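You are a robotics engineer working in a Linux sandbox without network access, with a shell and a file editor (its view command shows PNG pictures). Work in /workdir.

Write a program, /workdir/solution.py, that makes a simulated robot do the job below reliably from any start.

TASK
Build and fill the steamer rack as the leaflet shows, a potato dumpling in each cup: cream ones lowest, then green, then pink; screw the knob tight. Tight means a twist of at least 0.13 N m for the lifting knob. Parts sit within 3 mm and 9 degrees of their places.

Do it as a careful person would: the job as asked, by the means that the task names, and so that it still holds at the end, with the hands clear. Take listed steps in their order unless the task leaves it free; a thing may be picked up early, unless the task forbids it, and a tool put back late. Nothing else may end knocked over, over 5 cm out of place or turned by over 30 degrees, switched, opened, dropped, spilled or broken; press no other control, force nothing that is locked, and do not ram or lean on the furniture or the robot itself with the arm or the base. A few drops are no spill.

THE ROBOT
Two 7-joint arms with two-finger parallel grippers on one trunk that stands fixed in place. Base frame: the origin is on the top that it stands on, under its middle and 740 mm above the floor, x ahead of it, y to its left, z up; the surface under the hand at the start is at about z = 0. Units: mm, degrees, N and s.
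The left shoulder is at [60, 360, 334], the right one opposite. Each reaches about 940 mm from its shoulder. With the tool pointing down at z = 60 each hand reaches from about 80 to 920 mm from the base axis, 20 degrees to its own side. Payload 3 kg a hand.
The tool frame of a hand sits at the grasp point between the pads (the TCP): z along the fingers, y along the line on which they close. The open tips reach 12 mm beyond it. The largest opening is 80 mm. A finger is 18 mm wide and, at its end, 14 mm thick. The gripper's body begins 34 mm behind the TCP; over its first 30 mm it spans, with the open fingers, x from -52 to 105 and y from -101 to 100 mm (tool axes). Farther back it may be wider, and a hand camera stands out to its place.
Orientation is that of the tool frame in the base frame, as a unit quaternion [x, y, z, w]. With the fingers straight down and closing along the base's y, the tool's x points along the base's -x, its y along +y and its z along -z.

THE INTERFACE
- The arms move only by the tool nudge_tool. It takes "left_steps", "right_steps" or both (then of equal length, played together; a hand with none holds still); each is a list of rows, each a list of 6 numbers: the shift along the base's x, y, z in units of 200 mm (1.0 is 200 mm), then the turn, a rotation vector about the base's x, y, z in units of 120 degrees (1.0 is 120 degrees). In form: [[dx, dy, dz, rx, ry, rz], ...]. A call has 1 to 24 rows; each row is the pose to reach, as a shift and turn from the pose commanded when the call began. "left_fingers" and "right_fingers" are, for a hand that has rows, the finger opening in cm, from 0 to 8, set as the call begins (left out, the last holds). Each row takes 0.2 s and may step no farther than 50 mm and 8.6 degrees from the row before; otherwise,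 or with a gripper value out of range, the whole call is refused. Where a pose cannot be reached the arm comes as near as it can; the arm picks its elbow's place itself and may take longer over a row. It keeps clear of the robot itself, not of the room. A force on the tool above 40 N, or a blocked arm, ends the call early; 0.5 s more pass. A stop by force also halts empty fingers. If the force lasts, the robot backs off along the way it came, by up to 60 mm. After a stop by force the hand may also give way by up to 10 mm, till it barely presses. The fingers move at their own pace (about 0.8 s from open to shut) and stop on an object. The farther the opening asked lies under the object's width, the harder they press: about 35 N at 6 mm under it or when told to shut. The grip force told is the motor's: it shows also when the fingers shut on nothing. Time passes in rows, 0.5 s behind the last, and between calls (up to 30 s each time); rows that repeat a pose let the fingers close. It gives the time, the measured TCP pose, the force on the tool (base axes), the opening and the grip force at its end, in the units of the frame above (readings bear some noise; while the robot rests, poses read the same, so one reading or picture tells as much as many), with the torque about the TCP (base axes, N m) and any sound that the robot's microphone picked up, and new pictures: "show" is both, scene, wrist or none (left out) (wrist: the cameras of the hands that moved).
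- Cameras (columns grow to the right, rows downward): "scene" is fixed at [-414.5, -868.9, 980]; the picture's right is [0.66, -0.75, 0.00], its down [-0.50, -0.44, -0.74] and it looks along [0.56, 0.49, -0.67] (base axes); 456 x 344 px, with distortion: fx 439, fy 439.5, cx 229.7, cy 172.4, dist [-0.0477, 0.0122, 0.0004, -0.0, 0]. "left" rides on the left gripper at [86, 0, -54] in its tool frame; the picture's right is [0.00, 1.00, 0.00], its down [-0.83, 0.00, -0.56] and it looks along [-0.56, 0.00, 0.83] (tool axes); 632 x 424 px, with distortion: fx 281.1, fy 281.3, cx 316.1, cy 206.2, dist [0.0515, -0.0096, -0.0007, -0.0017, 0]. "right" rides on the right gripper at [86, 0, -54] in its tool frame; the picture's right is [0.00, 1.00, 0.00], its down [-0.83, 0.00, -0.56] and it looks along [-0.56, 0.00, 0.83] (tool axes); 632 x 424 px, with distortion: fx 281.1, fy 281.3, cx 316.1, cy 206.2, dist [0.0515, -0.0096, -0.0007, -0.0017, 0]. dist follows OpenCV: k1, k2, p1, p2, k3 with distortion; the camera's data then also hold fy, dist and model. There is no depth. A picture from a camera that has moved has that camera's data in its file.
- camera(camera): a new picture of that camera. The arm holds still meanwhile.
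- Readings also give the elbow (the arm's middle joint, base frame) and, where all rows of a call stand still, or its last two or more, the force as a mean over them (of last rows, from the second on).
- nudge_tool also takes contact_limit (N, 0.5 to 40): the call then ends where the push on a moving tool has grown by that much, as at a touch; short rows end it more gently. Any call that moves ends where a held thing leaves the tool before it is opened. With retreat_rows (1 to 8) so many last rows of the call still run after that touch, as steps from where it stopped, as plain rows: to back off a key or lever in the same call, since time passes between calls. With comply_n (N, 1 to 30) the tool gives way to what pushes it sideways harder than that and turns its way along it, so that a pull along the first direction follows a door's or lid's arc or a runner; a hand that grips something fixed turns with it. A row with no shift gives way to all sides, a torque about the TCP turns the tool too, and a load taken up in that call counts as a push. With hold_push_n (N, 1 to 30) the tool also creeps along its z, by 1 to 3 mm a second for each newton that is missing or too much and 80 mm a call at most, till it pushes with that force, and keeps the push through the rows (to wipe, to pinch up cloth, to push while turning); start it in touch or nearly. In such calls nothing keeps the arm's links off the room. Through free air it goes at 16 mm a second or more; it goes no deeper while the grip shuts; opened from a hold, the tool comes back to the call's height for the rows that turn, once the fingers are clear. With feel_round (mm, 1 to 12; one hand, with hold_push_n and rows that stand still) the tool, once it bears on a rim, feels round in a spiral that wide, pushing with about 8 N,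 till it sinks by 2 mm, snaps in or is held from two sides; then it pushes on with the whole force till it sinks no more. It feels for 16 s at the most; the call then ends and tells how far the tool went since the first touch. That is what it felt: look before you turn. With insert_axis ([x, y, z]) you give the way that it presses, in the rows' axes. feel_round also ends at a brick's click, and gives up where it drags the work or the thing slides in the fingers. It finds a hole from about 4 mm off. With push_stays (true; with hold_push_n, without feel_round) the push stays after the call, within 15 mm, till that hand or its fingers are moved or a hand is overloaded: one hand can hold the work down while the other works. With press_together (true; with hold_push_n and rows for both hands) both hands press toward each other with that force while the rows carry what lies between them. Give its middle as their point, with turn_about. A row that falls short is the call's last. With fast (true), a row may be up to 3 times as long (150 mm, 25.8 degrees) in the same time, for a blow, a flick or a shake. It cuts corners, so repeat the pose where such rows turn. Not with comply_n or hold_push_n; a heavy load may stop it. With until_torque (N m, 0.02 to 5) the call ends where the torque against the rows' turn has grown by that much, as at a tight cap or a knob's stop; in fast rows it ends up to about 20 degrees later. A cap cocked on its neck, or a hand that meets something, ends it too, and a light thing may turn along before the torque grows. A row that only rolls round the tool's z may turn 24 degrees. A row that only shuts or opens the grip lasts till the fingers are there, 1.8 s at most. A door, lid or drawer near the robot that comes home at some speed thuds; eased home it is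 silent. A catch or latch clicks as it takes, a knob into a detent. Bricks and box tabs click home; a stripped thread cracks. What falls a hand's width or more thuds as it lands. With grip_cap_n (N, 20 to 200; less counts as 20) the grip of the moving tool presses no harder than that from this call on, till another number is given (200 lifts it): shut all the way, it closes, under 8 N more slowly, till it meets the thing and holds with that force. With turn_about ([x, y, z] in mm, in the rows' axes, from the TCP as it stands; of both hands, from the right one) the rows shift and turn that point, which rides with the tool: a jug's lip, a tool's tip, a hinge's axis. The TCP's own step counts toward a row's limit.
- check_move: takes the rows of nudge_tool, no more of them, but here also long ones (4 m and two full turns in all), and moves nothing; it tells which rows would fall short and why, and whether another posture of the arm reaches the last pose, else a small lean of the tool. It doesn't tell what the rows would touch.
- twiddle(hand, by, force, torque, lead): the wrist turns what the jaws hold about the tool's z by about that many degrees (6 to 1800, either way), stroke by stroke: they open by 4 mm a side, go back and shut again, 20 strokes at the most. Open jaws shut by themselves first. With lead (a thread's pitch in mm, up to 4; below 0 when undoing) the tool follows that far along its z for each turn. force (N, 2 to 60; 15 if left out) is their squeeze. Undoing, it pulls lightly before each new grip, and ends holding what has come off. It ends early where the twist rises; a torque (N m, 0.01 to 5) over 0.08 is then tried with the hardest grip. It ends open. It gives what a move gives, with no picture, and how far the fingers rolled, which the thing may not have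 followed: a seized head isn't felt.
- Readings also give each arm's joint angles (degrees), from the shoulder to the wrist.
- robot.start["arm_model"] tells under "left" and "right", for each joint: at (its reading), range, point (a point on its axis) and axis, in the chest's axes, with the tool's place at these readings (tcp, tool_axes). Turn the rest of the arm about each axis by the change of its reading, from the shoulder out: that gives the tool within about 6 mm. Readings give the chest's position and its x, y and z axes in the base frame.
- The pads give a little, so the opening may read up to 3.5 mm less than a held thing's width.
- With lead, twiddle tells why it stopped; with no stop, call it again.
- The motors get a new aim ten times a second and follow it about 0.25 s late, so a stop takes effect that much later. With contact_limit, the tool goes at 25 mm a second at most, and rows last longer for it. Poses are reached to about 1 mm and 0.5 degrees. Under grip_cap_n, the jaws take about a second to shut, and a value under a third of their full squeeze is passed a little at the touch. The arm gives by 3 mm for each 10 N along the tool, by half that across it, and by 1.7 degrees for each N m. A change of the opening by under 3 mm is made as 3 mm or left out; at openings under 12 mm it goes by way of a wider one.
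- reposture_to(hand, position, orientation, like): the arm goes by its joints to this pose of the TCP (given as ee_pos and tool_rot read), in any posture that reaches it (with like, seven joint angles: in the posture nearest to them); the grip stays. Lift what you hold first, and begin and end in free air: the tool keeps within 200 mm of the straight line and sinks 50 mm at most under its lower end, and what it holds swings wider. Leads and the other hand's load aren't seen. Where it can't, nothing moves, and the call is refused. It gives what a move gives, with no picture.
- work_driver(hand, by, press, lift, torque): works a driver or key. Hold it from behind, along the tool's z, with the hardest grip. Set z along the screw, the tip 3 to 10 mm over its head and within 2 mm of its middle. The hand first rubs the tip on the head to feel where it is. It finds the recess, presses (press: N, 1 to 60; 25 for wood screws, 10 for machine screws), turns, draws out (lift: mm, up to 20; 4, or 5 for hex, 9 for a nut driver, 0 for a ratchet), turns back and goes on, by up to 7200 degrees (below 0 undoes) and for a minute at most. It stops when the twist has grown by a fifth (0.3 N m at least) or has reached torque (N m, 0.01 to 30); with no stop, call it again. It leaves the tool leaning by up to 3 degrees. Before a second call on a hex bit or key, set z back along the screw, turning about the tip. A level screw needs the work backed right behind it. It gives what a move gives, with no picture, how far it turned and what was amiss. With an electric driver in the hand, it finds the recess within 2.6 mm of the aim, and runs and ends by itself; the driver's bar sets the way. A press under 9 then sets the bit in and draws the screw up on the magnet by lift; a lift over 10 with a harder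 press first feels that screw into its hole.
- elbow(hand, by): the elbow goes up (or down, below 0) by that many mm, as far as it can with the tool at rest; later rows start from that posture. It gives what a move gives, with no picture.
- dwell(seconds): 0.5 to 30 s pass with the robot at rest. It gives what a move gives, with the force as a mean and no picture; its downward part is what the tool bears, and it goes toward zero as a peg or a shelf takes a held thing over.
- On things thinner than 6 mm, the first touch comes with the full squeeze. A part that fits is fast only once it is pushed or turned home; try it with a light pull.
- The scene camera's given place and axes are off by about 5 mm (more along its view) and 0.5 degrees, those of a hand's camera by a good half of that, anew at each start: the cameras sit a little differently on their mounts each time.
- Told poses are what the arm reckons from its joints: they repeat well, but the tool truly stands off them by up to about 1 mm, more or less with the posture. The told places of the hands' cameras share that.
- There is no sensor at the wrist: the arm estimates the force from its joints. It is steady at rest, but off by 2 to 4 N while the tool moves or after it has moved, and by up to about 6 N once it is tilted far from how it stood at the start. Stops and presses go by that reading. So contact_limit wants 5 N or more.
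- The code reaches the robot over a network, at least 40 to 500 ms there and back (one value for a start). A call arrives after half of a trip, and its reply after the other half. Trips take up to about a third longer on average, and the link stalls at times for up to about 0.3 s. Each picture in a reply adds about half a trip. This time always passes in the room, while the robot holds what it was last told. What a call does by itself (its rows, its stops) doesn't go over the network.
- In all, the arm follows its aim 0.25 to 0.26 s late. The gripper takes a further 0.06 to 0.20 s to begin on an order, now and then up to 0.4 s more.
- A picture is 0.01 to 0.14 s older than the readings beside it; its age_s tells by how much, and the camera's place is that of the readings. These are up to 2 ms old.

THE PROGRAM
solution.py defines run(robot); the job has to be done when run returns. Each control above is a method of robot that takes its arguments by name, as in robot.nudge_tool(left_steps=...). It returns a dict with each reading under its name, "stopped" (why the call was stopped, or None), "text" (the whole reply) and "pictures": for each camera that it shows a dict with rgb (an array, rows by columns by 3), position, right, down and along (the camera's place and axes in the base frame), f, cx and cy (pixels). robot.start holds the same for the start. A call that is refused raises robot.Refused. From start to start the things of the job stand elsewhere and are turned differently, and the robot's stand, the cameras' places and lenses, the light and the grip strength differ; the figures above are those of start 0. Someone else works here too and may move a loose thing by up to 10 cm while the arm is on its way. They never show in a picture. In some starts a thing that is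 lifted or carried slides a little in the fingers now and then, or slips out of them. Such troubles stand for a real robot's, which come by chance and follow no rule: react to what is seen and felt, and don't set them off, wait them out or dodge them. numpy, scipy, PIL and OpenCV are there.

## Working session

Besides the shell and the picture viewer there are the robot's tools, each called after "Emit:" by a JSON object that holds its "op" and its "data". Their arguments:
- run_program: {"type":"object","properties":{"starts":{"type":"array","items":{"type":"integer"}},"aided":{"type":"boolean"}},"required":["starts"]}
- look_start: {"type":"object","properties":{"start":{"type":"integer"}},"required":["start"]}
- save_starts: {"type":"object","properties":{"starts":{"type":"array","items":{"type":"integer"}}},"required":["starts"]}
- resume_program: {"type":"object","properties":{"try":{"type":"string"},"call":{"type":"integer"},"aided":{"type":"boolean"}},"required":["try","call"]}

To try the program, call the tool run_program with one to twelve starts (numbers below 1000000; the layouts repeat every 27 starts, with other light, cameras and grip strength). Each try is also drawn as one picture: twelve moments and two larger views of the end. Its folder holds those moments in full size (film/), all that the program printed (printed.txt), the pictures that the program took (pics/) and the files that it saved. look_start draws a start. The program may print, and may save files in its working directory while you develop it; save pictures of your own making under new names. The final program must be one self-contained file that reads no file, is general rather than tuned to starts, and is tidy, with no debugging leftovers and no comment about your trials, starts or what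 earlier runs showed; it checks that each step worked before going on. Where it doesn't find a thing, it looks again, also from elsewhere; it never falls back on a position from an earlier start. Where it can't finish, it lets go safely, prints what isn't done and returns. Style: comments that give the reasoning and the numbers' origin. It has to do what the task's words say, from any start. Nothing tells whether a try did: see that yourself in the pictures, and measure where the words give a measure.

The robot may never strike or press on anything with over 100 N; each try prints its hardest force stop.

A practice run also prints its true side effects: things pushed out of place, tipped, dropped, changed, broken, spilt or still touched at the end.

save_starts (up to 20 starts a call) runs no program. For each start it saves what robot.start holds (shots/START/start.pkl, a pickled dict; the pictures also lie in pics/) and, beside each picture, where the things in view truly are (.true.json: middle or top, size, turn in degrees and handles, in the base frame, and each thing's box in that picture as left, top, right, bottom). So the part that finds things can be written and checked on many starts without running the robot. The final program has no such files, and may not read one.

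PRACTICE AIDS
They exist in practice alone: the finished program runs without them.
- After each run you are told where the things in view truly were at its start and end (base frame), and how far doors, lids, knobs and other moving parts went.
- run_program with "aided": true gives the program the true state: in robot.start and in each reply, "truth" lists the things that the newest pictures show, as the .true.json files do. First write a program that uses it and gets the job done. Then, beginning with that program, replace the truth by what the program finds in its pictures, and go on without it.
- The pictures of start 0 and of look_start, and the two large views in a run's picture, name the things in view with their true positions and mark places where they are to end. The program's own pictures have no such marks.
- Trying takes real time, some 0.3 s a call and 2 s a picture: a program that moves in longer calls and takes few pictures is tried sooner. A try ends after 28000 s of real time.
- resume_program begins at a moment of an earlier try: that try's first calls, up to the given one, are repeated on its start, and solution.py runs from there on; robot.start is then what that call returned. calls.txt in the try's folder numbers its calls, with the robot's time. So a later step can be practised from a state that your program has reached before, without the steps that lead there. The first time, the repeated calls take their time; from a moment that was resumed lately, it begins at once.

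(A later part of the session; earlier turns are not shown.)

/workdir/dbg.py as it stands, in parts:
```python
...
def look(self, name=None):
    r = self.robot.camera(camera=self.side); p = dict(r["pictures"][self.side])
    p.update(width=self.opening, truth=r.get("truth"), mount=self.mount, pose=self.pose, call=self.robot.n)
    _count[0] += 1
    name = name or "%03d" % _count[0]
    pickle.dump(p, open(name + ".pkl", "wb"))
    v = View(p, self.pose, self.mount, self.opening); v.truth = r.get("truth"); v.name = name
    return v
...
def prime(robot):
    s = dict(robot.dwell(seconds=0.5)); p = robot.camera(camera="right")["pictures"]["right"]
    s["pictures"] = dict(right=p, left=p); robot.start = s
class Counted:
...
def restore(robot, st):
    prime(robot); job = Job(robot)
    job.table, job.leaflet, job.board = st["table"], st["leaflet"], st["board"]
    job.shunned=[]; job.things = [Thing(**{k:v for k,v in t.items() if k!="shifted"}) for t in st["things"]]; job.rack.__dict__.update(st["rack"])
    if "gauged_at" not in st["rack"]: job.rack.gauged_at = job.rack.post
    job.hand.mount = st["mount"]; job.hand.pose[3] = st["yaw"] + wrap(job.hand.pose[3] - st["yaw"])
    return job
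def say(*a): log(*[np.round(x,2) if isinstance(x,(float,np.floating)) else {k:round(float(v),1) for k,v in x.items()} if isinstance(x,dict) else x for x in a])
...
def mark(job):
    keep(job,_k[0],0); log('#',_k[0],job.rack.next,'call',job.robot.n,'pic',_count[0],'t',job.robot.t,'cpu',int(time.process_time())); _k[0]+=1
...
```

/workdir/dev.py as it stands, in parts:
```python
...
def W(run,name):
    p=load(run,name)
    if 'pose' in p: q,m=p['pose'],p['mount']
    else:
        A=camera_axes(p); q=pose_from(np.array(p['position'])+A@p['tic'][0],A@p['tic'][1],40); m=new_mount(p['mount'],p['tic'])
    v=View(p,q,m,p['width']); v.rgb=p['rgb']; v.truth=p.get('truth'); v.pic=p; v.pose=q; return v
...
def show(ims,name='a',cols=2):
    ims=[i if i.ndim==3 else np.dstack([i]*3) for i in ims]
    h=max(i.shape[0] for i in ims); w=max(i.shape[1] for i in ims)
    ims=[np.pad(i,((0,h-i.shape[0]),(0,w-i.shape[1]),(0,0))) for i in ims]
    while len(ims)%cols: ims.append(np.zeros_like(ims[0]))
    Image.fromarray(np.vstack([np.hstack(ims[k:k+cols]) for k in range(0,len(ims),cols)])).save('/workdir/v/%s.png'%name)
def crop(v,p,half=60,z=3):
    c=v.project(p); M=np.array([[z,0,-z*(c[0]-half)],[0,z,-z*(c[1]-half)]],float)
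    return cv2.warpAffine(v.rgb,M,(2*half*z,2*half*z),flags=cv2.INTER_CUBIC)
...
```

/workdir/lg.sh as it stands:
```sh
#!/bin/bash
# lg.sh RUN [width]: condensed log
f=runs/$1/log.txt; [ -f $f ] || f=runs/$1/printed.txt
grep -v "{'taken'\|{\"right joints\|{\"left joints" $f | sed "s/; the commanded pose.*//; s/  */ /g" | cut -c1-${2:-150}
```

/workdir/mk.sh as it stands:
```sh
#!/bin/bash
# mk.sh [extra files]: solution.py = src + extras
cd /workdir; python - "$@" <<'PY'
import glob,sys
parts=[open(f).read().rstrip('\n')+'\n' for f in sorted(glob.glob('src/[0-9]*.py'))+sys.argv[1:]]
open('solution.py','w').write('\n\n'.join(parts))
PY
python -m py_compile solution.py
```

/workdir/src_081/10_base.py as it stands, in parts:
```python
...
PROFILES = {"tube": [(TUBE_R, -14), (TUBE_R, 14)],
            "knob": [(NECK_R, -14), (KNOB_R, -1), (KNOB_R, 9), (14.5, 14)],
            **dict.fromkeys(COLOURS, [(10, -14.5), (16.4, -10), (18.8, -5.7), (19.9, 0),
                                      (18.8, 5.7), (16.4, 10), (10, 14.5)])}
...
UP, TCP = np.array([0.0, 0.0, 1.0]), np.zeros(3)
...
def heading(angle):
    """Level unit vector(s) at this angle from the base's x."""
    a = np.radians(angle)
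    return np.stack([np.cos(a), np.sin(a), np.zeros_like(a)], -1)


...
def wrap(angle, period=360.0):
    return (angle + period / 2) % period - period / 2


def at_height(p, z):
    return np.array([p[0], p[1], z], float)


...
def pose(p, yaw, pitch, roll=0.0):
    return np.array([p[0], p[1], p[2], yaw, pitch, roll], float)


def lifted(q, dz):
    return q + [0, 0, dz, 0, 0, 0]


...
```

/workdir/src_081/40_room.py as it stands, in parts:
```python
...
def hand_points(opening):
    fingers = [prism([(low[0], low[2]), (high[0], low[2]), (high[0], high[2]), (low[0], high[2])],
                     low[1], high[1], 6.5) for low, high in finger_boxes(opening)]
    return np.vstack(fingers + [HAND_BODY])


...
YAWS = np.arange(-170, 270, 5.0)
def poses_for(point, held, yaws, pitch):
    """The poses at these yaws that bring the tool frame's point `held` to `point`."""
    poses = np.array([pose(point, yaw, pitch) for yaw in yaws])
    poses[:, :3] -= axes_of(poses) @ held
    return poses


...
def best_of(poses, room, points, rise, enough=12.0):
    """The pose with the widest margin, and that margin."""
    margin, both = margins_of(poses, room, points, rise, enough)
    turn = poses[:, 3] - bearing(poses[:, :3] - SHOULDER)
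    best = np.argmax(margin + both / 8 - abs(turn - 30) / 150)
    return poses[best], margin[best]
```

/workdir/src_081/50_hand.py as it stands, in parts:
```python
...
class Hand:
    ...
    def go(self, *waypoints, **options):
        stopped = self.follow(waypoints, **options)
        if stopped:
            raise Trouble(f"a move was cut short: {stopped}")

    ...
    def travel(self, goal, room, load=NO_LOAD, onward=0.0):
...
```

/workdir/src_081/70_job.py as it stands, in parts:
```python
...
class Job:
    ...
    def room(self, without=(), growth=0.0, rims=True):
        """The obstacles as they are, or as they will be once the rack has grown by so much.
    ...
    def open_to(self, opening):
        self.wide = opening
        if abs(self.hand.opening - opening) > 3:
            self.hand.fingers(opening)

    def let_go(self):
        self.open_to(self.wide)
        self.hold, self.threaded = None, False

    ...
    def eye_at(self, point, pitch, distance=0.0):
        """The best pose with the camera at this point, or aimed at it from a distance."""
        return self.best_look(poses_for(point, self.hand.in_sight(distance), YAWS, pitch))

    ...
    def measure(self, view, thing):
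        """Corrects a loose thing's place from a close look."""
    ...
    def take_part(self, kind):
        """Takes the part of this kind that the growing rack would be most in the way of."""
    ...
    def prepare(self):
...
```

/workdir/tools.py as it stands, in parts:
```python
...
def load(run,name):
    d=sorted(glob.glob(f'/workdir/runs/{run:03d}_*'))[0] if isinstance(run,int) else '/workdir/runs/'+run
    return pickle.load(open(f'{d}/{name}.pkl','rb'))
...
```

View /workdir/v/a.png

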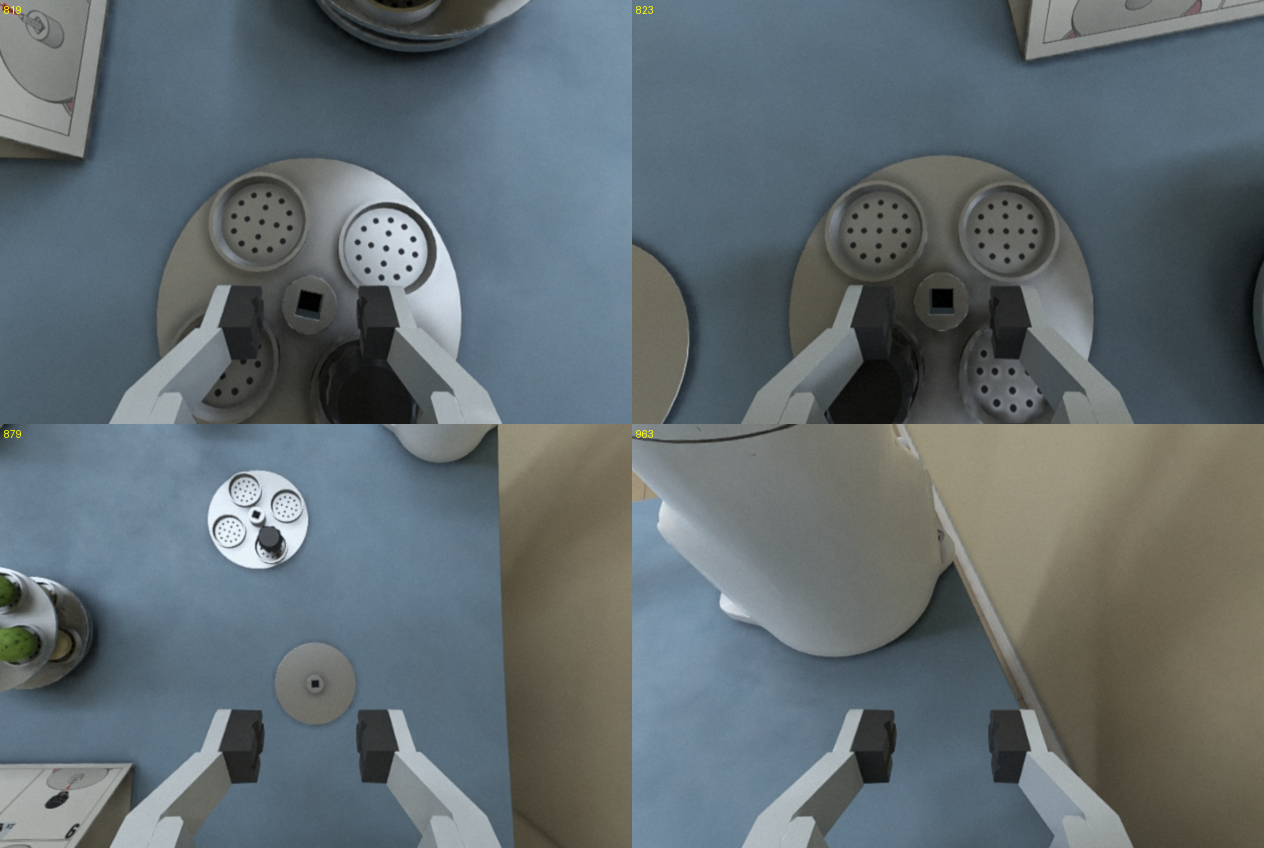

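```bash
cd /workdir && grep -n "^def find_lumps" -B42 -A62 src/30_find.py | cut -c1-125; sed -n 1,46p src/60_parts.py; cat dev.py | head -50
```

```text
160-        middle = at_height(fit.x, guess[2])
161-    beyond = look_up(unlike, view.project(middle + 1.2 * (outline - middle)))
162-    is_round = np.sum((abs(fit.fun) < 1.3) & (beyond > 0.17)) > max(0.55 * len(outline), 11)
163-    return middle if is_round and 0.8 < fit.x[2] / DUMPLING_R < 1.15 else None
164-
165-
166-def find_tubes(view, middle, half):
167-    """Centres of tube ends that face up in this level square: a dark bore in a bright ring."""
168-    grey, points = view.flat(np.where(view.free > 0, view.grey, np.nan), middle, half, 1.0)
169-    bore, known = ring_mean(grey, 0, 4.5)
170-    smooth = blur(grey, 0.8)
171-    rim = np.sort([np.roll(smooth, np.round(d[:2]).astype(int), (0, 1))
172-                   for d in ring(9.3, 0, 16)], axis=0)[1]
173-    found = []
174-    for k in peaks(np.where(known > 0.95, rim - bore, 0), 0.4, 15):
175-        centre, radius, share = fit_circle(view, view.light, points[k], TUBE_BORE, 3.0)
176-        if share > 0.7 and abs(radius - TUBE_BORE) < 1.3:
177-            found.append(centre)
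178-    return found
179-
180-
181-def fit_tube(view, top):
182-    """Middle of a standing tube's upper end within 6 mm of this point, or None."""
183-    end, clearness = fit_rings(view, top, (TUBE_BORE, TUBE_R), 6)
184-    bore, wall = (look_up(view.grey, view.project(end + ring(r, 0, 24))) for r in (4.5, 9.4))
185-    say('   rings', end - top, clearness, np.percentile(wall, 20) - np.median(bore))
186-    if clearness < 1.5 or np.percentile(wall, 20) - np.median(bore) < 0.2:
187-        return None
188-    return view.on_level(view.project(end), top[2])[0]
189-
190-
191-def tube_shows(view, top):
192-    """Whether the post passes through a tube's end at this point. Seen square to a face of
193-    the post, the tube's wall is brighter than the face above it by 0.4 or more."""
194-    near = heading(bearing(view.eye - top))
195-    across = top + np.outer(np.linspace(-2, 2, 5), np.cross(UP, near))
196-    face, wall = (np.median(look_up(view.grey, view.project(across + out * near + dz * UP)))
197-                  for out, dz in ((POST_HALF, 3), (TUBE_R, -6)))
198-    say('   wall', wall - face)
199-    return wall - face > 0.2
200-
201-
202:def find_lumps(views, table, known, kind):
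203-    """Patches of a small thing's colour and size that the room `known` does not explain:
204-    how clear each is, up to 1, and its place."""
205-    step, middle, votes, shades = 2.0, np.array([450.0, -200.0, 18.0]), [], []
206-    for view in views:
207-        mask = np.where(view.free > 0, colour_mask(view.tints(table), kind), np.nan).astype(np.float32)
208-        for corners in known.outlines():
209-            cv2.fillConvexPoly(mask, cv2.convexHull(view.project(corners).astype(np.int32)), np.nan)
210-        vote, points = view.flat(mask, middle, 660, step)
211-        vote[np.linalg.norm(points - view.eye, axis=2) > 1.6 * view.eye[2]] = np.nan
212-        votes.append(vote)
213-        shades.append(view.flat(view.grey, middle, 660, step)[0] + 0 * vote)
214-    solid, shade = (np.ma.masked_invalid(maps).mean(0).filled(np.nan).astype(np.float32)
215-                    for maps in (votes, shades))
216-    core, around = (0, 10 / step), (24 / step, 32 / step)
217-    inner, shown = ring_mean(solid, *core)
218-    score = np.where(shown > 0.6, inner - ring_mean(solid, *around)[0], 0)
219-    if kind not in COLOURS:
220-        # The knob is darker than the table, and a tube is not.
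221-        dark = ring_mean(shade, *core)[0] < ring_mean(shade, *around)[0] - 0.35
222-        score -= 0.3 * (dark != (kind == "knob"))
223-    return [(score[k], at_height(points[k], 0))
224-            for k in peaks(score, 0.3, 28 / step) if on_table(points[k])]
225-
226-
227-def outline_of(pixels, count):
228-    """Evenly spaced points round the pixels' convex hull, and its outward normals there."""
229-    hull = cv2.convexHull(pixels.astype(np.float32))[:, 0]
230-    hull = np.vstack([hull, hull[0]])
231-    run = np.r_[0, np.cumsum(np.linalg.norm(np.diff(hull, axis=0), axis=1))]
232-    stations = np.linspace(0, run[-1], 2 * count + 1)
233-    points = np.column_stack([np.interp(stations, run, hull[:, k]) for k in (0, 1)])
234-    way = np.diff(points[::2], axis=0)
235-    return points[1::2], way[:, ::-1] * [1, -1] / (np.linalg.norm(way, axis=1, keepdims=True) + 1e-9)
236-
237-
238-def fit_outline(views, kind, guess):
239-    """Middle and axis of a small thing that lies anyhow within 12 mm of the guess, and how
240-    much its outline stands out in these views."""
241-    # Glints and shadows change the brightness more than the colour, so that counts half.
242-    images = [np.dstack([view.grey / 2, tints_of(view.log)]) for view in views]
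243-    coarse, fine = ([np.gradient(blur(image, sigma), axis=(1, 0)) for image in images]
244-                    for sigma in (2.5, 1.2))
245-    body = skin(kind)
246-
247-    def strength(slopes, middle, frame, shifts):
248-        total = 0
249-        for view, (du, dv) in zip(views, slopes):
250-            moves = (view.project(middle + shifts) - view.project(middle))[:, None]
251-
252-            def rise(points, count):
253-                pixels, normals = outline_of(view.project(points @ frame.T + middle), count)
254-                return (look_up(du, pixels + moves, 0) * normals[:, :1]
255-                        + look_up(dv, pixels + moves, 0) * normals[:, 1:])
256-
257-            total = total + np.sqrt(np.linalg.norm(rise(body, 48), axis=2)).mean(1)
258-            for radius, z in HOLES.get(kind, ()):
259-                # A hole that shows 4 mm wide or more is dark all round, where a mere edge is not.
260-                sight = (view.eye - middle) / np.linalg.norm(view.eye - middle)
261-                if radius * np.sign(z) * frame[:, 2] @ sight > 2:
262-                    weakest = np.sort(rise(ring(radius, z, 16), 16)[..., 0])[:, :10]
263-                    total = total + (np.sign(weakest) * np.sqrt(abs(weakest))).mean(1) / 2
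264-        return total
# ---------------------------------------------------------------- what is where

# Each kind of thing as columns: radius and height.
SHAPES = {"tray": [(TRAY_R, CUP_TOP), (HUB_R, HUB_TOP)], "lid": [(LID_R, PLATE), (HUB_R, LID_TOP)],
          "tube": [(TUBE_R, TUBE_H)], "knob": [(KNOB_R, KNOB_H)],
          **{colour: [(DUMPLING_R, 22), (17, 26), (11, DUMPLING_H)] for colour in COLOURS}}


def body_of(kind):
    """Points on and in a thing, from its middle."""
    half = SHAPES[kind][-1][1] / 2
    outline = PROFILES.get(kind) or [(r, z - half) for r, top in SHAPES[kind] for z in (0, top)]
    return np.vstack([ring(share * radius, z, int(share * radius) + 4)
                      for share in (0.2, 0.6, 1) for radius, z in outline])


class Thing:
    """A loose part: its kind, the point under its middle where it rests, its yaw and its axis.
    The axis of a small thing is None while it is not known whether it has fallen over."""

    def __init__(self, kind, at, yaw=0.0, axis=UP):
        self.kind, self.at, self.yaw, self.axis = kind, at, yaw, axis
        self.shifted = False

    @property
    def upright(self):
        return self.axis is not None and tilt_of(self.axis) < 1

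    @property
    def on_tray(self):
        return self.kind in PROFILES and self.at[2] > BOARD_TOP + 8

    @property
    def axes(self):
        return frame_along(self.axis) @ spin(self.yaw)

    @property
    def middle(self):
        return self.at - (body_of(self.kind) @ self.axes[2]).min() * UP

    def columns(self):
        # However a small thing lies, it is within 22 mm of its middle and under 40 mm high.
        shape = SHAPES[self.kind] if self.upright else [(22, 40)]
        return [[*self.at[:2], radius, self.at[2] + top] for radius, top in shape]


import glob, pickle, os, sys
from tools import load, save, plane
exec(''.join(open(f).read() for f in sorted(glob.glob('/workdir/src/[0-9]*.py'))))
np.set_printoptions(suppress=True,precision=2,linewidth=170)
def camera_axes(p): return Rotation.from_matrix(np.column_stack([p["right"], p["down"], p["along"]])).as_matrix()
def new_mount(m,tic):
    return np.r_[tic[1].T@(m[:3]-tic[0]),Rotation.from_matrix(tic[1].T@turned(m[3:])).as_rotvec(degrees=True)]
R7=['007_start%d'%s for s in (29,34,39,44,49)]
def u8(a,lo,hi): return (np.clip((np.nan_to_num(a)-lo)/(hi-lo),0,1)*255).astype(np.uint8)
def W(run,name):
    p=load(run,name)
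    if 'pose' in p: q,m=p['pose'],p['mount']
    else:
        A=camera_axes(p); q=pose_from(np.array(p['position'])+A@p['tic'][0],A@p['tic'][1],40); m=new_mount(p['mount'],p['tic'])
    v=View(p,q,m,p['width']); v.rgb=p['rgb']; v.truth=p.get('truth'); v.pic=p; v.pose=q; return v
from PIL import Image
def show(ims,name='a',cols=2):
    ims=[i if i.ndim==3 else np.dstack([i]*3) for i in ims]
    h=max(i.shape[0] for i in ims); w=max(i.shape[1] for i in ims)
    ims=[np.pad(i,((0,h-i.shape[0]),(0,w-i.shape[1]),(0,0))) for i in ims]
    while len(ims)%cols: ims.append(np.zeros_like(ims[0]))
    Image.fromarray(np.vstack([np.hstack(ims[k:k+cols]) for k in range(0,len(ims),cols)])).save('/workdir/v/%s.png'%name)
def crop(v,p,half=60,z=3):
    c=v.project(p); M=np.array([[z,0,-z*(c[0]-half)],[0,z,-z*(c[1]-half)]],float)
    return cv2.warpAffine(v.rgb,M,(2*half*z,2*half*z),flags=cv2.INTER_CUBIC)
say=print
def offline(run,k,pic,yaw=None):
    """A Job without a robot, at state k, with the hand where it took this picture."""
    st=pickle.load(open('/workdir/runs/%s/state%02d.pkl'%(run,k),'rb')); job=Job.__new__(Job)
    job.table,job.leaflet,job.board=st['table'],st['leaflet'],st['board']; job.shunned=[]; job.rack_in_doubt=False; job.hold=None
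    job.things=[Thing(**{k:v for k,v in t.items() if k!="shifted"}) for t in st['things']]; job.rack=Rack(); job.rack.__dict__.update(st['rack'])
    h=job.hand=Hand.__new__(Hand); h.mount=new_mount(st['mount'],st['tic']) if 'tic' in st else st['mount']; v=W(run,pic)
    h.pose=pose_from(v.tcp,v.tool_axes,st['yaw'] if yaw is None else yaw); h.opening=v.pic['width']
    return job
```

```bash
cd /workdir && grep -n "^def fit_tray" -B62 -A42 src/30_find.py | cut -c1-120; sed -n 264,300p src/30_find.py; grep -n "def colour_mask" -A22 src/30_find.py; grep -n "def flat" -A16 src/20_view.py;  grep -n "def ring_mean" -A14 src/*.py | cut -c1-130
```

```text
376-    di = vertex(bowl[i - 1, j], bowl[i, j], bowl[i + 1, j])
377-    dj = vertex(bowl[i, j - 1], bowl[i, j], bowl[i, j + 1])
378-    dots = points[i, j] + step * (di[:, None] * axes[:, 0] + dj[:, None] * axes[:, 1])
379-    return dots[view.sees(dots)] if len(dots) else dots
380-
381-
382-def cup_centres(dots):
383-    """The dots that have four others evenly round them and a ring of more beyond."""
384-    if len(dots) < 17:
385-        return np.zeros((0, 3))
386-    distance, index = cKDTree(dots).query(dots, 17)
387-    inner = distance[:, 1:5].mean(1)
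388-    lopsided = np.linalg.norm(dots[index[:, 1:5]].mean(1) - dots, axis=1)
389-    outer = (abs(distance[:, 5:] / inner[:, None] - 1.9) < 0.25).sum(1)
390-    return dots[(abs(inner - 8) < 2) & (lopsided < 0.7) & (outer >= 8)
391-                & (np.ptp(distance[:, 1:5], axis=1) < 2)]
392-
393-
394-class TrayFit:
395-    """A tray's pose (the middle of its underside and its axes) from its perforations."""
396-
397-    def __init__(self, origin, axes):
398-        self.origin, self.axes = np.array(origin, float), axes
399-        self.model = self.pixels = np.zeros((0, 3))
400-
401-    @property
402-    def yaw(self):
403-        return bearing(self.axes[:, 0])
404-
405-    @property
406-    def tilt(self):
407-        return tilt_of(self.axes[:, 2])
408-
409-    def solve(self, view, model, pixels, level=False):
410-        def placed(x):
411-            return self.origin + x[:3], turned(x[3:]) @ self.axes
412-
413-        def misses(x):
414-            origin, axes = placed(x)
415-            stay = x[[2, 3, 4]] * (3.0 if level else 0.02)
416-            return np.r_[(view.project(model @ axes.T + origin) - pixels).ravel(), stay]
417-
418-        self.origin, self.axes = placed(least_squares(misses, np.zeros(6), loss="soft_l1",
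419-                                                      f_scale=0.5).x)
420-
421-    def refine(self, view, level=False):
422-        """From a pose that is right within 3 mm; tells how many dots agree."""
423-        for tolerance in (3.2, 1.5, 0.7):
424-            dots = find_dots(view, self.origin, self.axes)
425-            if len(dots) < 10:
426-                return 0
427-            distance, index = cKDTree(dots).query(TRAY_DOTS @ self.axes.T + self.origin)
428-            near = distance < tolerance
429-            if near.sum() < 10:
430-                return 0
431-            self.model, self.pixels = TRAY_DOTS[near], view.project(dots[index[near]])
432-            self.solve(view, self.model, self.pixels, level)
433-            # The 17 dots of one cup are too close together to tell the tilt.
434-            level = near.sum() < 22
435-        return len(self.model)
436-
437-
438:def fit_tray(view, origin, axes, least=24):
439-    """The tray within some 20 mm and 20 degrees of tilt of this pose, or None.
440-    One empty cup has to show whole, and at least so many dots in all."""
441-    dots = find_dots(view, origin, axes)
442-    likely = [centre for centre in cup_centres(dots)
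443-              if abs(np.hypot(*((centre - origin) @ axes)[:2]) - CUP_AT) < 24][:5]
444-    # A dot near a cup's rim may pass for a cup's middle, so fewer of them are tried too.
445-    for centres in (np.array(some) for count in (4, 3, 2, 1) for some in combinations(likely, count)):
446-        # A cup's four inner dots lie along the tray's axes; the tray looks the same every 90 degrees.
447-        inner = dots[cKDTree(dots).query(centres, 5)[1][:, 1:]] - centres[:, None]
448-        turn = spin(np.angle(np.exp(4j * np.radians(bearing(inner @ axes))).sum(), deg=True) / 4)
449-        which = cKDTree(CUPS @ turn.T).query((centres - origin) @ axes)[1]
450-        if len(set(which)) < len(which):
451-            continue
452-        model = CUPS[which] + DOT_Z * UP
453-        tray = TrayFit(np.mean(centres - model @ (axes @ turn).T, axis=0), axes @ turn)
454-        if len(centres) > 1:
455-            tray.solve(view, model, view.project(centres))
456-        if tray.refine(view, level=len(centres) < 2) >= least:
457-            return tray
458-    return None
459-
460-
461-def fit_cup(view, middle, yaw):
462-    """A cup's middle, known within 3.5 mm, from the few dots that show beside a held dumpling;
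463-    the given one if they are too few."""
464-    model = middle + CUP_DOTS @ spin(yaw).T + DOT_Z * UP
465-    shifts = (find_dots(view, middle, np.eye(3))[:, None] - model).reshape(-1, 3)
466-    shifts = shifts[np.linalg.norm(shifts, axis=1) < 3.5]
467-    agree = max(np.linalg.norm(shifts[:, None] - shifts, axis=2) < 0.6, key=np.sum, default=[])
468-    say('   low dots', np.sum(agree), shifts[agree].mean(0) if np.sum(agree) else None)
469-    return middle + shifts[agree].mean(0) if np.sum(agree) >= 3 else middle
470-
471-
472-def calibrate(views, trays, mount):
473-    """The camera's mount that makes several views of one tray on the table agree."""
474-    first = trays[0]
475-    quarters = [np.round((t.yaw - first.yaw) / 90) * 90 for t in trays]
476-
477-    def misses(x):
478-        out = []
479-        for k, (view, tray) in enumerate(zip(views, trays)):
480-            # The arm's own pose is good to some 0.3 mm and 0.05 degrees from view to view.
        return total

    shifts = np.stack(np.meshgrid(*[np.linspace(-12, 12, 13)] * 3), -1).reshape(-1, 3)
    fits, typical = [], []
    for tilt in np.radians(KNOB_RESTS if kind == "knob" else (0, 30, 60, 90)):
        frames = [frame_along(axis)
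                  for axis in ring(np.sin(tilt), np.cos(tilt), max(round(14 * np.sin(tilt)), 1))]
        scores = np.array([strength(coarse, guess, frame, shifts) for frame in frames])
        typical.extend(scores)
        for k in np.argsort(-scores.max(1))[:3]:
            def placed(x):
                frame = spin(8 * x[3]) @ frames[k] @ turned([0, 8 * x[4] * (kind != "knob"), 0])
                return guess + shifts[scores[k].argmax()] + x[:3], frame

            fit = minimize(lambda x: -strength(fine, *placed(x), np.zeros((1, 3)))[0], np.zeros(5),
                           method="Nelder-Mead", options={"initial_simplex": np.eye(6, 5), "xatol": 0.1})
            fits.append((-fit.fun, *placed(fit.x)))
    best, middle, frame = max(fits, key=lambda fit: fit[0])
    return middle, frame[:, 2], best / np.median(typical)


def fit_neck(view, guess):
    """Middle of the knob's underside, from the arc of its round, black neck that faces
    a slanting camera; or None."""
    normals = heading(bearing(view.eye - guess) + np.linspace(-32, 32, 17))
    found, _ = edge_points(view, view.grey, guess + NECK_R * normals, normals, 6.0)
    if len(found) < 11:
        return None
    fit = least_squares(lambda x: np.hypot(*(found[:, :2] - x).T) - NECK_R, guess[:2],
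                        loss="cauchy", f_scale=0.2)
    middle = at_height(fit.x, guess[2])
    inside, outside = (np.median(look_up(view.grey, view.project(middle + r * normals)))
                       for r in (NECK_R - 2, NECK_R + 3))
    return middle if np.median(abs(fit.fun)) < 0.3 and outside - inside > 0.25 else None


def knob_gap(view, post):
99:def colour_mask(tints, kind):
100-    """Where the tints are those of a small thing of this kind."""
101-    warmth, green = tints[..., 0], tints[..., 1]
102-    if kind not in COLOURS:
103-        # The board's dark grain is no warmer than steel, but redder.
104-        return (warmth > 0.1) & (warmth < 0.55) & (warmth / 2 - green < 0.23)
105-    if kind == "cream":
106-        return (warmth > 0.48) & (green > 0.025) & (green < 0.22)
107-    return (warmth > 0.4) & (green > 0.22 if kind == "green" else green < -0.22)
108-
109-
110-def colour_share(view, table, middle, kind):
111-    """How much of the place round this point has the colour of a small thing of this kind."""
112-    return colour_mask(look_up(view.tints(table), view.project(middle + ring(10, 0, 12))), kind).mean()
113-
114-
115-def find_dumplings(view, table, support=None):
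116-    """Colour and middle of the underside of each dumpling. Unless `support` tells the height
117-    that they lie on, it is the table's where that shows round them, and else the board's."""
118-    tints, solid, found = view.tints(table), not_table(view, table), []
119-    for colour in COLOURS:
120-        mask = (colour_mask(tints, colour) & (view.free > 0)).astype(np.uint8)
121-        mask = cv2.morphologyEx(mask, cv2.MORPH_OPEN, disc_kernel(7))
71:    def flat(self, image, centre, half, step, axes=np.eye(3)):
72-        """The image redrawn on a square of a plane, and the plane's point for each pixel."""
73-        a = np.arange(-half, half + step / 2, step)
74-        points = centre + a[:, None, None] * axes[:, 0] + a[None, :, None] * axes[:, 1]
75-        return look_up(image, self.project(points)), points
76-
77-    def _past_fingers(self, opening):
78-        free = np.ones(self.grey.shape, np.float32)
79-        # The gripper's body may show along the picture's lower edge.
80-        free[-16:] = 0
81-        for low, high in finger_boxes(opening):
82-            corners = box_corners(low - 2, high + 2) @ self.tool_axes.T + self.tcp
83-            cv2.fillConvexPoly(free, cv2.convexHull(self.project(corners).astype(np.int32)), 0)
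84-        return free
85-
86-    def tints(self, table):
87-        """Per pixel: warmth (red over blue) and greenness, both counted from the table's."""
src/30_find.py:18:def ring_mean(image, inner, outer):
src/30_find.py-19-    """Mean of the known pixels in a ring round each pixel, and the share that is known."""
src/30_find.py-20-    r = np.hypot(*(np.indices((2 * int(outer) + 3,) * 2) - int(outer) - 1))
src/30_find.py-21-    kernel = ((r >= inner) & (r <= outer)).astype(np.float32)
src/30_find.py-22-    kernel /= kernel.sum()
src/30_find.py-23-    known = cv2.filter2D(np.isfinite(image).astype(np.float32), -1, kernel,
src/30_find.py-24-                         borderType=cv2.BORDER_CONSTANT)
src/30_find.py-25-    total = cv2.filter2D(np.nan_to_num(image), -1, kernel, borderType=cv2.BORDER_CONSTANT)
src/30_find.py-26-    return total / np.maximum(known, 1e-3), known
src/30_find.py-27-
src/30_find.py-28-
src/30_find.py-29-def peaks(score, least, spacing):
src/30_find.py-30-    """Rows and columns of the local maxima over `least`, the best first."""
src/30_find.py-31-    score = np.nan_to_num(score, nan=-9).astype(np.float32)
src/30_find.py-32-    tops = np.argwhere((score >= cv2.dilate(score, np.ones((5, 5)))) & (score > least))
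```

```bash
cd /workdir && sed -n '120,129p' runs/081_start316/calls.txt | tr '\n' ';'; cat > ex_disc.py <<'EOF'
def run(robot):
    robot=Counted(robot); robot.n=127; prime(robot); job=Job(robot); hand=job.hand
    hand.go(lifted(hand.pose,20)); job.prepare(); mark(job)
    for t in job.things: say(t.kind,t.at,t.yaw)
    job.things=[t for t in job.things if t.kind!="knob"]
    discs=[t for t in job.things if t.kind not in PROFILES]
    def tops(tag):
        for k,d in enumerate(discs):
            job.travel(job.eye_at(at_height(d.at,230),-34)); v=hand.look("%s%d"%(tag,k)); say(tag,k,d.kind,d.at)
    tops("a")
    trays=sorted([d for d in discs if d.kind=="tray"],key=lambda d:d.at[0]); lid=[d for d in discs if d.kind=="lid"][0]
    for d in trays[:2]:
        job.travel(job.eye_at(at_height(d.at,200),-34)); job.measure(hand.look(),d)
    aims=[trays[0].at+47*heading(wrap(trays[0].yaw+45,90)), trays[1].at+45*heading(wrap(trays[1].yaw,90)), lid.at+35*heading(200)]
    for aim,tip in zip(aims,(1,1,0)):
        job.take_part("tube"); h=job.hold; p0=hand.pose[4]
        pitch=min(p0+75,35) if tip else p0
        ps=poses_for(aim+(36 if tip else 22)*UP,h.middle,YAWS,pitch)
        place,m=best_of(ps,job.room(discs),hand_points(40),50); say('drop',aim,place,m)
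        job.travel(lifted(place,35),35); hand.go(place,stride=5,contact_limit=10); job.let_go(); hand.go(lifted(hand.pose,60))
    tops("b")
    job.things=[t for t in job.things if t.kind!="tube"]; mark(job)
    job.travel(job.eye_at([350,60,420],-34)); hand.look("end")
EOF
./mk.sh dbg.py ex_disc.py
```

```text
120 218.7 s nudge_tool;121 220.4 s check_move;122 223.6 s nudge_tool;123 225.7 s nudge_tool;124 226.0 s check_move;125 227.8 s nudge_tool;126 228.1 s check_move;127 231.7 s nudge_tool;128 231.9 s camera;129 232.7 s check_move;
```

Emit:
{"op": "resume_program", "data": {"try": "081_start316", "call": 126, "aided": true}}

```text
start 316: the program crashed; ended at 405 s after 90 calls; force stops 0; side effects: none; picture: runs/082_start316/film.png
truly, at the start (base frame, mm): steamer foot middle [373.0, -229.0, 94.0], turned -84.0 degrees; plain dumpling middle [250.0, -615.0, 25.0], turned -70.0 degrees; plain dumpling middle [385.0, -566.0, 25.0], turned -70.0 degrees; plain dumpling middle [318.0, -591.0, 25.0], turned -70.0 degrees; plain dumpling middle [203.0, -488.0, 25.0], turned -70.0 degrees; steamer tray middle [246.0, -15.0, 9.0], turned -88.0 degrees; spacer tube middle [242.0, -142.0, 14.0], turned -100.0 degrees; spinach dumpling middle [362.0, -502.0, 25.0], turned -70.0 degrees; spinach dumpling middle [315.0, -374.0, 25.0], turned -70.0 degrees; spinach dumpling middle [227.0, -552.0, 25.0], turned -70.0 degrees; spinach dumpling middle [294.0, -527.0, 25.0], turned -70.0 degrees; steamer tray middle [458.0, -12.0, 9.0], turned -102.0 degrees; spacer tube middle [179.0, -214.0, 14.0], turned -60.0 degrees; beet dumpling middle [271.0, -463.0, 25.0], turned -70.0 degrees; beet dumpling middle [338.0, -438.0, 25.0], turned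 -70.0 degrees; beet dumpling middle [180.0, -424.0, 25.0], turned -70.0 degrees
truly, at the end (base frame, mm): steamer foot middle [396.0, -219.0, 94.0], turned -67.0 degrees; plain dumpling middle [250.0, -615.0, 25.0], turned -70.0 degrees; plain dumpling middle [385.0, -566.0, 25.0], turned -70.0 degrees; plain dumpling middle [318.0, -591.0, 25.0], turned -70.0 degrees; plain dumpling middle [203.0, -488.0, 25.0], turned -70.0 degrees; steamer tray middle [246.0, -15.0, 9.0], turned -88.0 degrees; spacer tube middle [293.0, -50.0, 18.0], turned -103.0 degrees; spinach dumpling middle [362.0, -502.0, 25.0], turned -70.0 degrees; spinach dumpling middle [315.0, -374.0, 25.0], turned -70.0 degrees; spinach dumpling middle [227.0, -552.0, 25.0], turned -70.0 degrees; spinach dumpling middle [294.0, -527.0, 25.0], turned -70.0 degrees; steamer tray middle [458.0, -12.0, 9.0], turned -102.0 degrees; beet dumpling middle [271.0, -463.0, 25.0], turned -70.0 degrees; beet dumpling middle [338.0, -438.0, 25.0], turned -70.0 degrees; beet dumpling middle [180.0, -424.0, 25.0], turned -70.0 degrees; beet dumpling middle [247.0, -399.0, 25.0], turned -70.0 degrees
Traceback (most recent call last):
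  File "solution.py", line 2651, in run
    job.travel(lifted(place,35),35); hand.go(place,stride=5,contact_limit=10); job.let_go(); hand.go(lifted(hand.pose,60))
    ~~~~~~~~~~^^^^^^^^^^^^^^^^^^^^^
  File "solution.py", line 1512, in travel
    self.hand.travel(goal, self.room(), self.hold.points() if self.hold else NO_LOAD, onward)
    ~~~~~~~~~~~~~~~~^^^^^^^^^^^^^^^^^^^^^^^^^^^^^^^^^^^^^^^^^^^^^^^^^^^^^^^^^^^^^^^^^^^^^^^^^
  File "solution.py", line 1258, in travel
    self.go(*leg, stride=28.0 if len(load) else 45.0)
    ~~~~~~~^^^^^^^^^^^^^^^^^^^^^^^^^^^^^^^^^^^^^^^^^^
  File "solution.py", line 1119, in go
    raise Trouble(f"a move was cut short: {stopped}")
<run_path>.Trouble: a move was cut short: stopped in row 8 (right hand): the held thing left the tool; the commanded pose is now the measured one
```

```bash
cd /workdir && ./lg.sh 082_start316 120 | grep -v "dumpling\|cream\|green\|pink" | head -40; tail -2 runs/082_start316/calls.txt; cat > ex_disc2.py <<'EOF'
def run(robot):
    robot=Counted(robot); job=restore(robot,pickle.load(open('/workdir/runs/082_start316/state00.pkl','rb'))); hand=job.hand; job.ready=True
    job.things=[t for t in job.things if t.kind!="knob"]
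    discs=[t for t in job.things if t.kind not in PROFILES]
    job.open_to(40)
    for k,d in enumerate(discs):
        job.travel(job.eye_at(at_height(d.at,230),-34)); v=hand.look("b%d"%(k)); say(k,d.kind,d.at)
    job.travel(job.eye_at([350,-100,480],-34)); hand.look("end")
EOF
./mk.sh dbg.py ex_disc2.py
```

```text
 lumps knob 0.8 0.61 [ 614. -538. 0.]
 lumps knob 0.8 0.58 [ 616. -536. 0.]
 lumps knob 0.8 0.58 [140. 424. 0.]
 lumps knob 0.8 0.58 [140. 424. 0.]
 lumps knob -inf 0.58 [140. 424. 0.]
 lumps knob 0.8
 post [0. 1.5 0. ] 22.76
# 0 tray call 184 pic 17 t 356.8 cpu 63
lid [469.19 168.37 0. ] 0.0
tray [458.99 -13.78 0. ] 0.0
tray [231.12 181.48 0. ] 0.0
tray [248.03 -17.11 0. ] 0.0
tube [ 485.44 -475.37 0. ] 0.0
tube [ 242.85 -142.74 0. ] 0.0
tube [ 178.37 -214.96 0. ] 0.0
knob [140. 424. 0.] 0.0
a 0 lid [469.19 168.37 0. ]
a 1 tray [458.99 -13.78 0. ]
a 2 tray [231.12 181.48 0. ]
a 3 tray [248.03 -17.11 0. ]
 seen tray [230.19 181.77 -0.11] [-0.93 0.29 -0.11] 25.84
 seen tray [246.37 -15.15 0.24] [-1.67 1.96 0.24] 1.84
 rings [-0.28 1.28 -2.04] 2.51 0.86
 seen tube [ 242.33 -141.61 28. ] [-0.53 1.12 28. ] 0.0
 grip [ 245.61 -139.32 22. 35. -45. 0. ] [-0.31 -0.58 0. ] 22.1 32.1
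 rings 2.37
 in hand [-0.25 -0.38 0. ] [0. 0. 0.]
drop [274.59 166.35 0. ] [277.03 160.07 41.77 110. 30.13 0. ] 11.0
 ! 217 nudge_tool 404.6 {'stopped': 'stopped in row 8 (right hand): the held thing left the tool
215 402.4 s check_move
216 404.6 s nudge_tool
```

Emit:
{"op": "resume_program", "data": {"try": "082_start316", "call": 216, "aided": true}}

```text
start 316: the program ran to its end; ended at 427 s after 18 calls; force stops 0; side effects: none; picture: runs/083_start316/film.png
truly, at the start (base frame, mm): steamer foot middle [373.0, -229.0, 94.0], turned -84.0 degrees; plain dumpling middle [250.0, -615.0, 25.0], turned -70.0 degrees; plain dumpling middle [385.0, -566.0, 25.0], turned -70.0 degrees; plain dumpling middle [318.0, -591.0, 25.0], turned -70.0 degrees; plain dumpling middle [203.0, -488.0, 25.0], turned -70.0 degrees; steamer tray middle [246.0, -15.0, 9.0], turned -88.0 degrees; spacer tube middle [242.0, -142.0, 14.0], turned -100.0 degrees; spinach dumpling middle [362.0, -502.0, 25.0], turned -70.0 degrees; spinach dumpling middle [315.0, -374.0, 25.0], turned -70.0 degrees; spinach dumpling middle [227.0, -552.0, 25.0], turned -70.0 degrees; spinach dumpling middle [294.0, -527.0, 25.0], turned -70.0 degrees; steamer tray middle [458.0, -12.0, 9.0], turned -102.0 degrees; spacer tube middle [179.0, -214.0, 14.0], turned -60.0 degrees; beet dumpling middle [271.0, -463.0, 25.0], turned -70.0 degrees; beet dumpling middle [338.0, -438.0, 25.0], turned -70.0 degrees; beet dumpling middle [180.0, -424.0, 25.0], turned -70.0 degrees
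truly, at the end (base frame, mm): steamer foot middle [396.0, -219.0, 94.0], turned -67.0 degrees; plain dumpling middle [250.0, -615.0, 25.0], turned -70.0 degrees; plain dumpling middle [385.0, -566.0, 25.0], turned -70.0 degrees; plain dumpling middle [318.0, -591.0, 25.0], turned -70.0 degrees; plain dumpling middle [203.0, -488.0, 25.0], turned -70.0 degrees; steamer tray middle [246.0, -15.0, 9.0], turned -88.0 degrees; spacer tube middle [233.0, 64.0, 13.0], turned -28.0 degrees; spinach dumpling middle [362.0, -502.0, 25.0], turned -70.0 degrees; spinach dumpling middle [315.0, -374.0, 25.0], turned -70.0 degrees; spinach dumpling middle [227.0, -552.0, 25.0], turned -70.0 degrees; spinach dumpling middle [294.0, -527.0, 25.0], turned -70.0 degrees; steamer tray middle [458.0, -12.0, 9.0], turned -102.0 degrees; spacer tube middle [179.0, -214.0, 14.0], turned -60.0 degrees; beet dumpling middle [271.0, -463.0, 25.0], turned -70.0 degrees; beet dumpling middle [338.0, -438.0, 25.0], turned -70.0 degrees; beet dumpling middle [180.0, -424.0, 25.0], turned -70.0 degrees
```

```bash
cd /workdir && cat > t116.py <<'EOF'
from dev import *
st=pickle.load(open('runs/082_start316/state00.pkl','rb')); discs=[t for t in st['things'] if t['kind'] not in PROFILES]
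ims=[]
for run,tag in (('082_start316','a'),('083_start316','b')):
    for k,d in enumerate(discs):
        v=W(run,tag+str(k)); ims.append(crop(v,d['at'],105,1).repeat(1,0)); ims[-1]=cv2.resize(ims[-1],(315,315),interpolation=cv2.INTER_CUBIC)
show(ims,cols=4)
EOF
python3 t116.py
```

```text
(no output)
```

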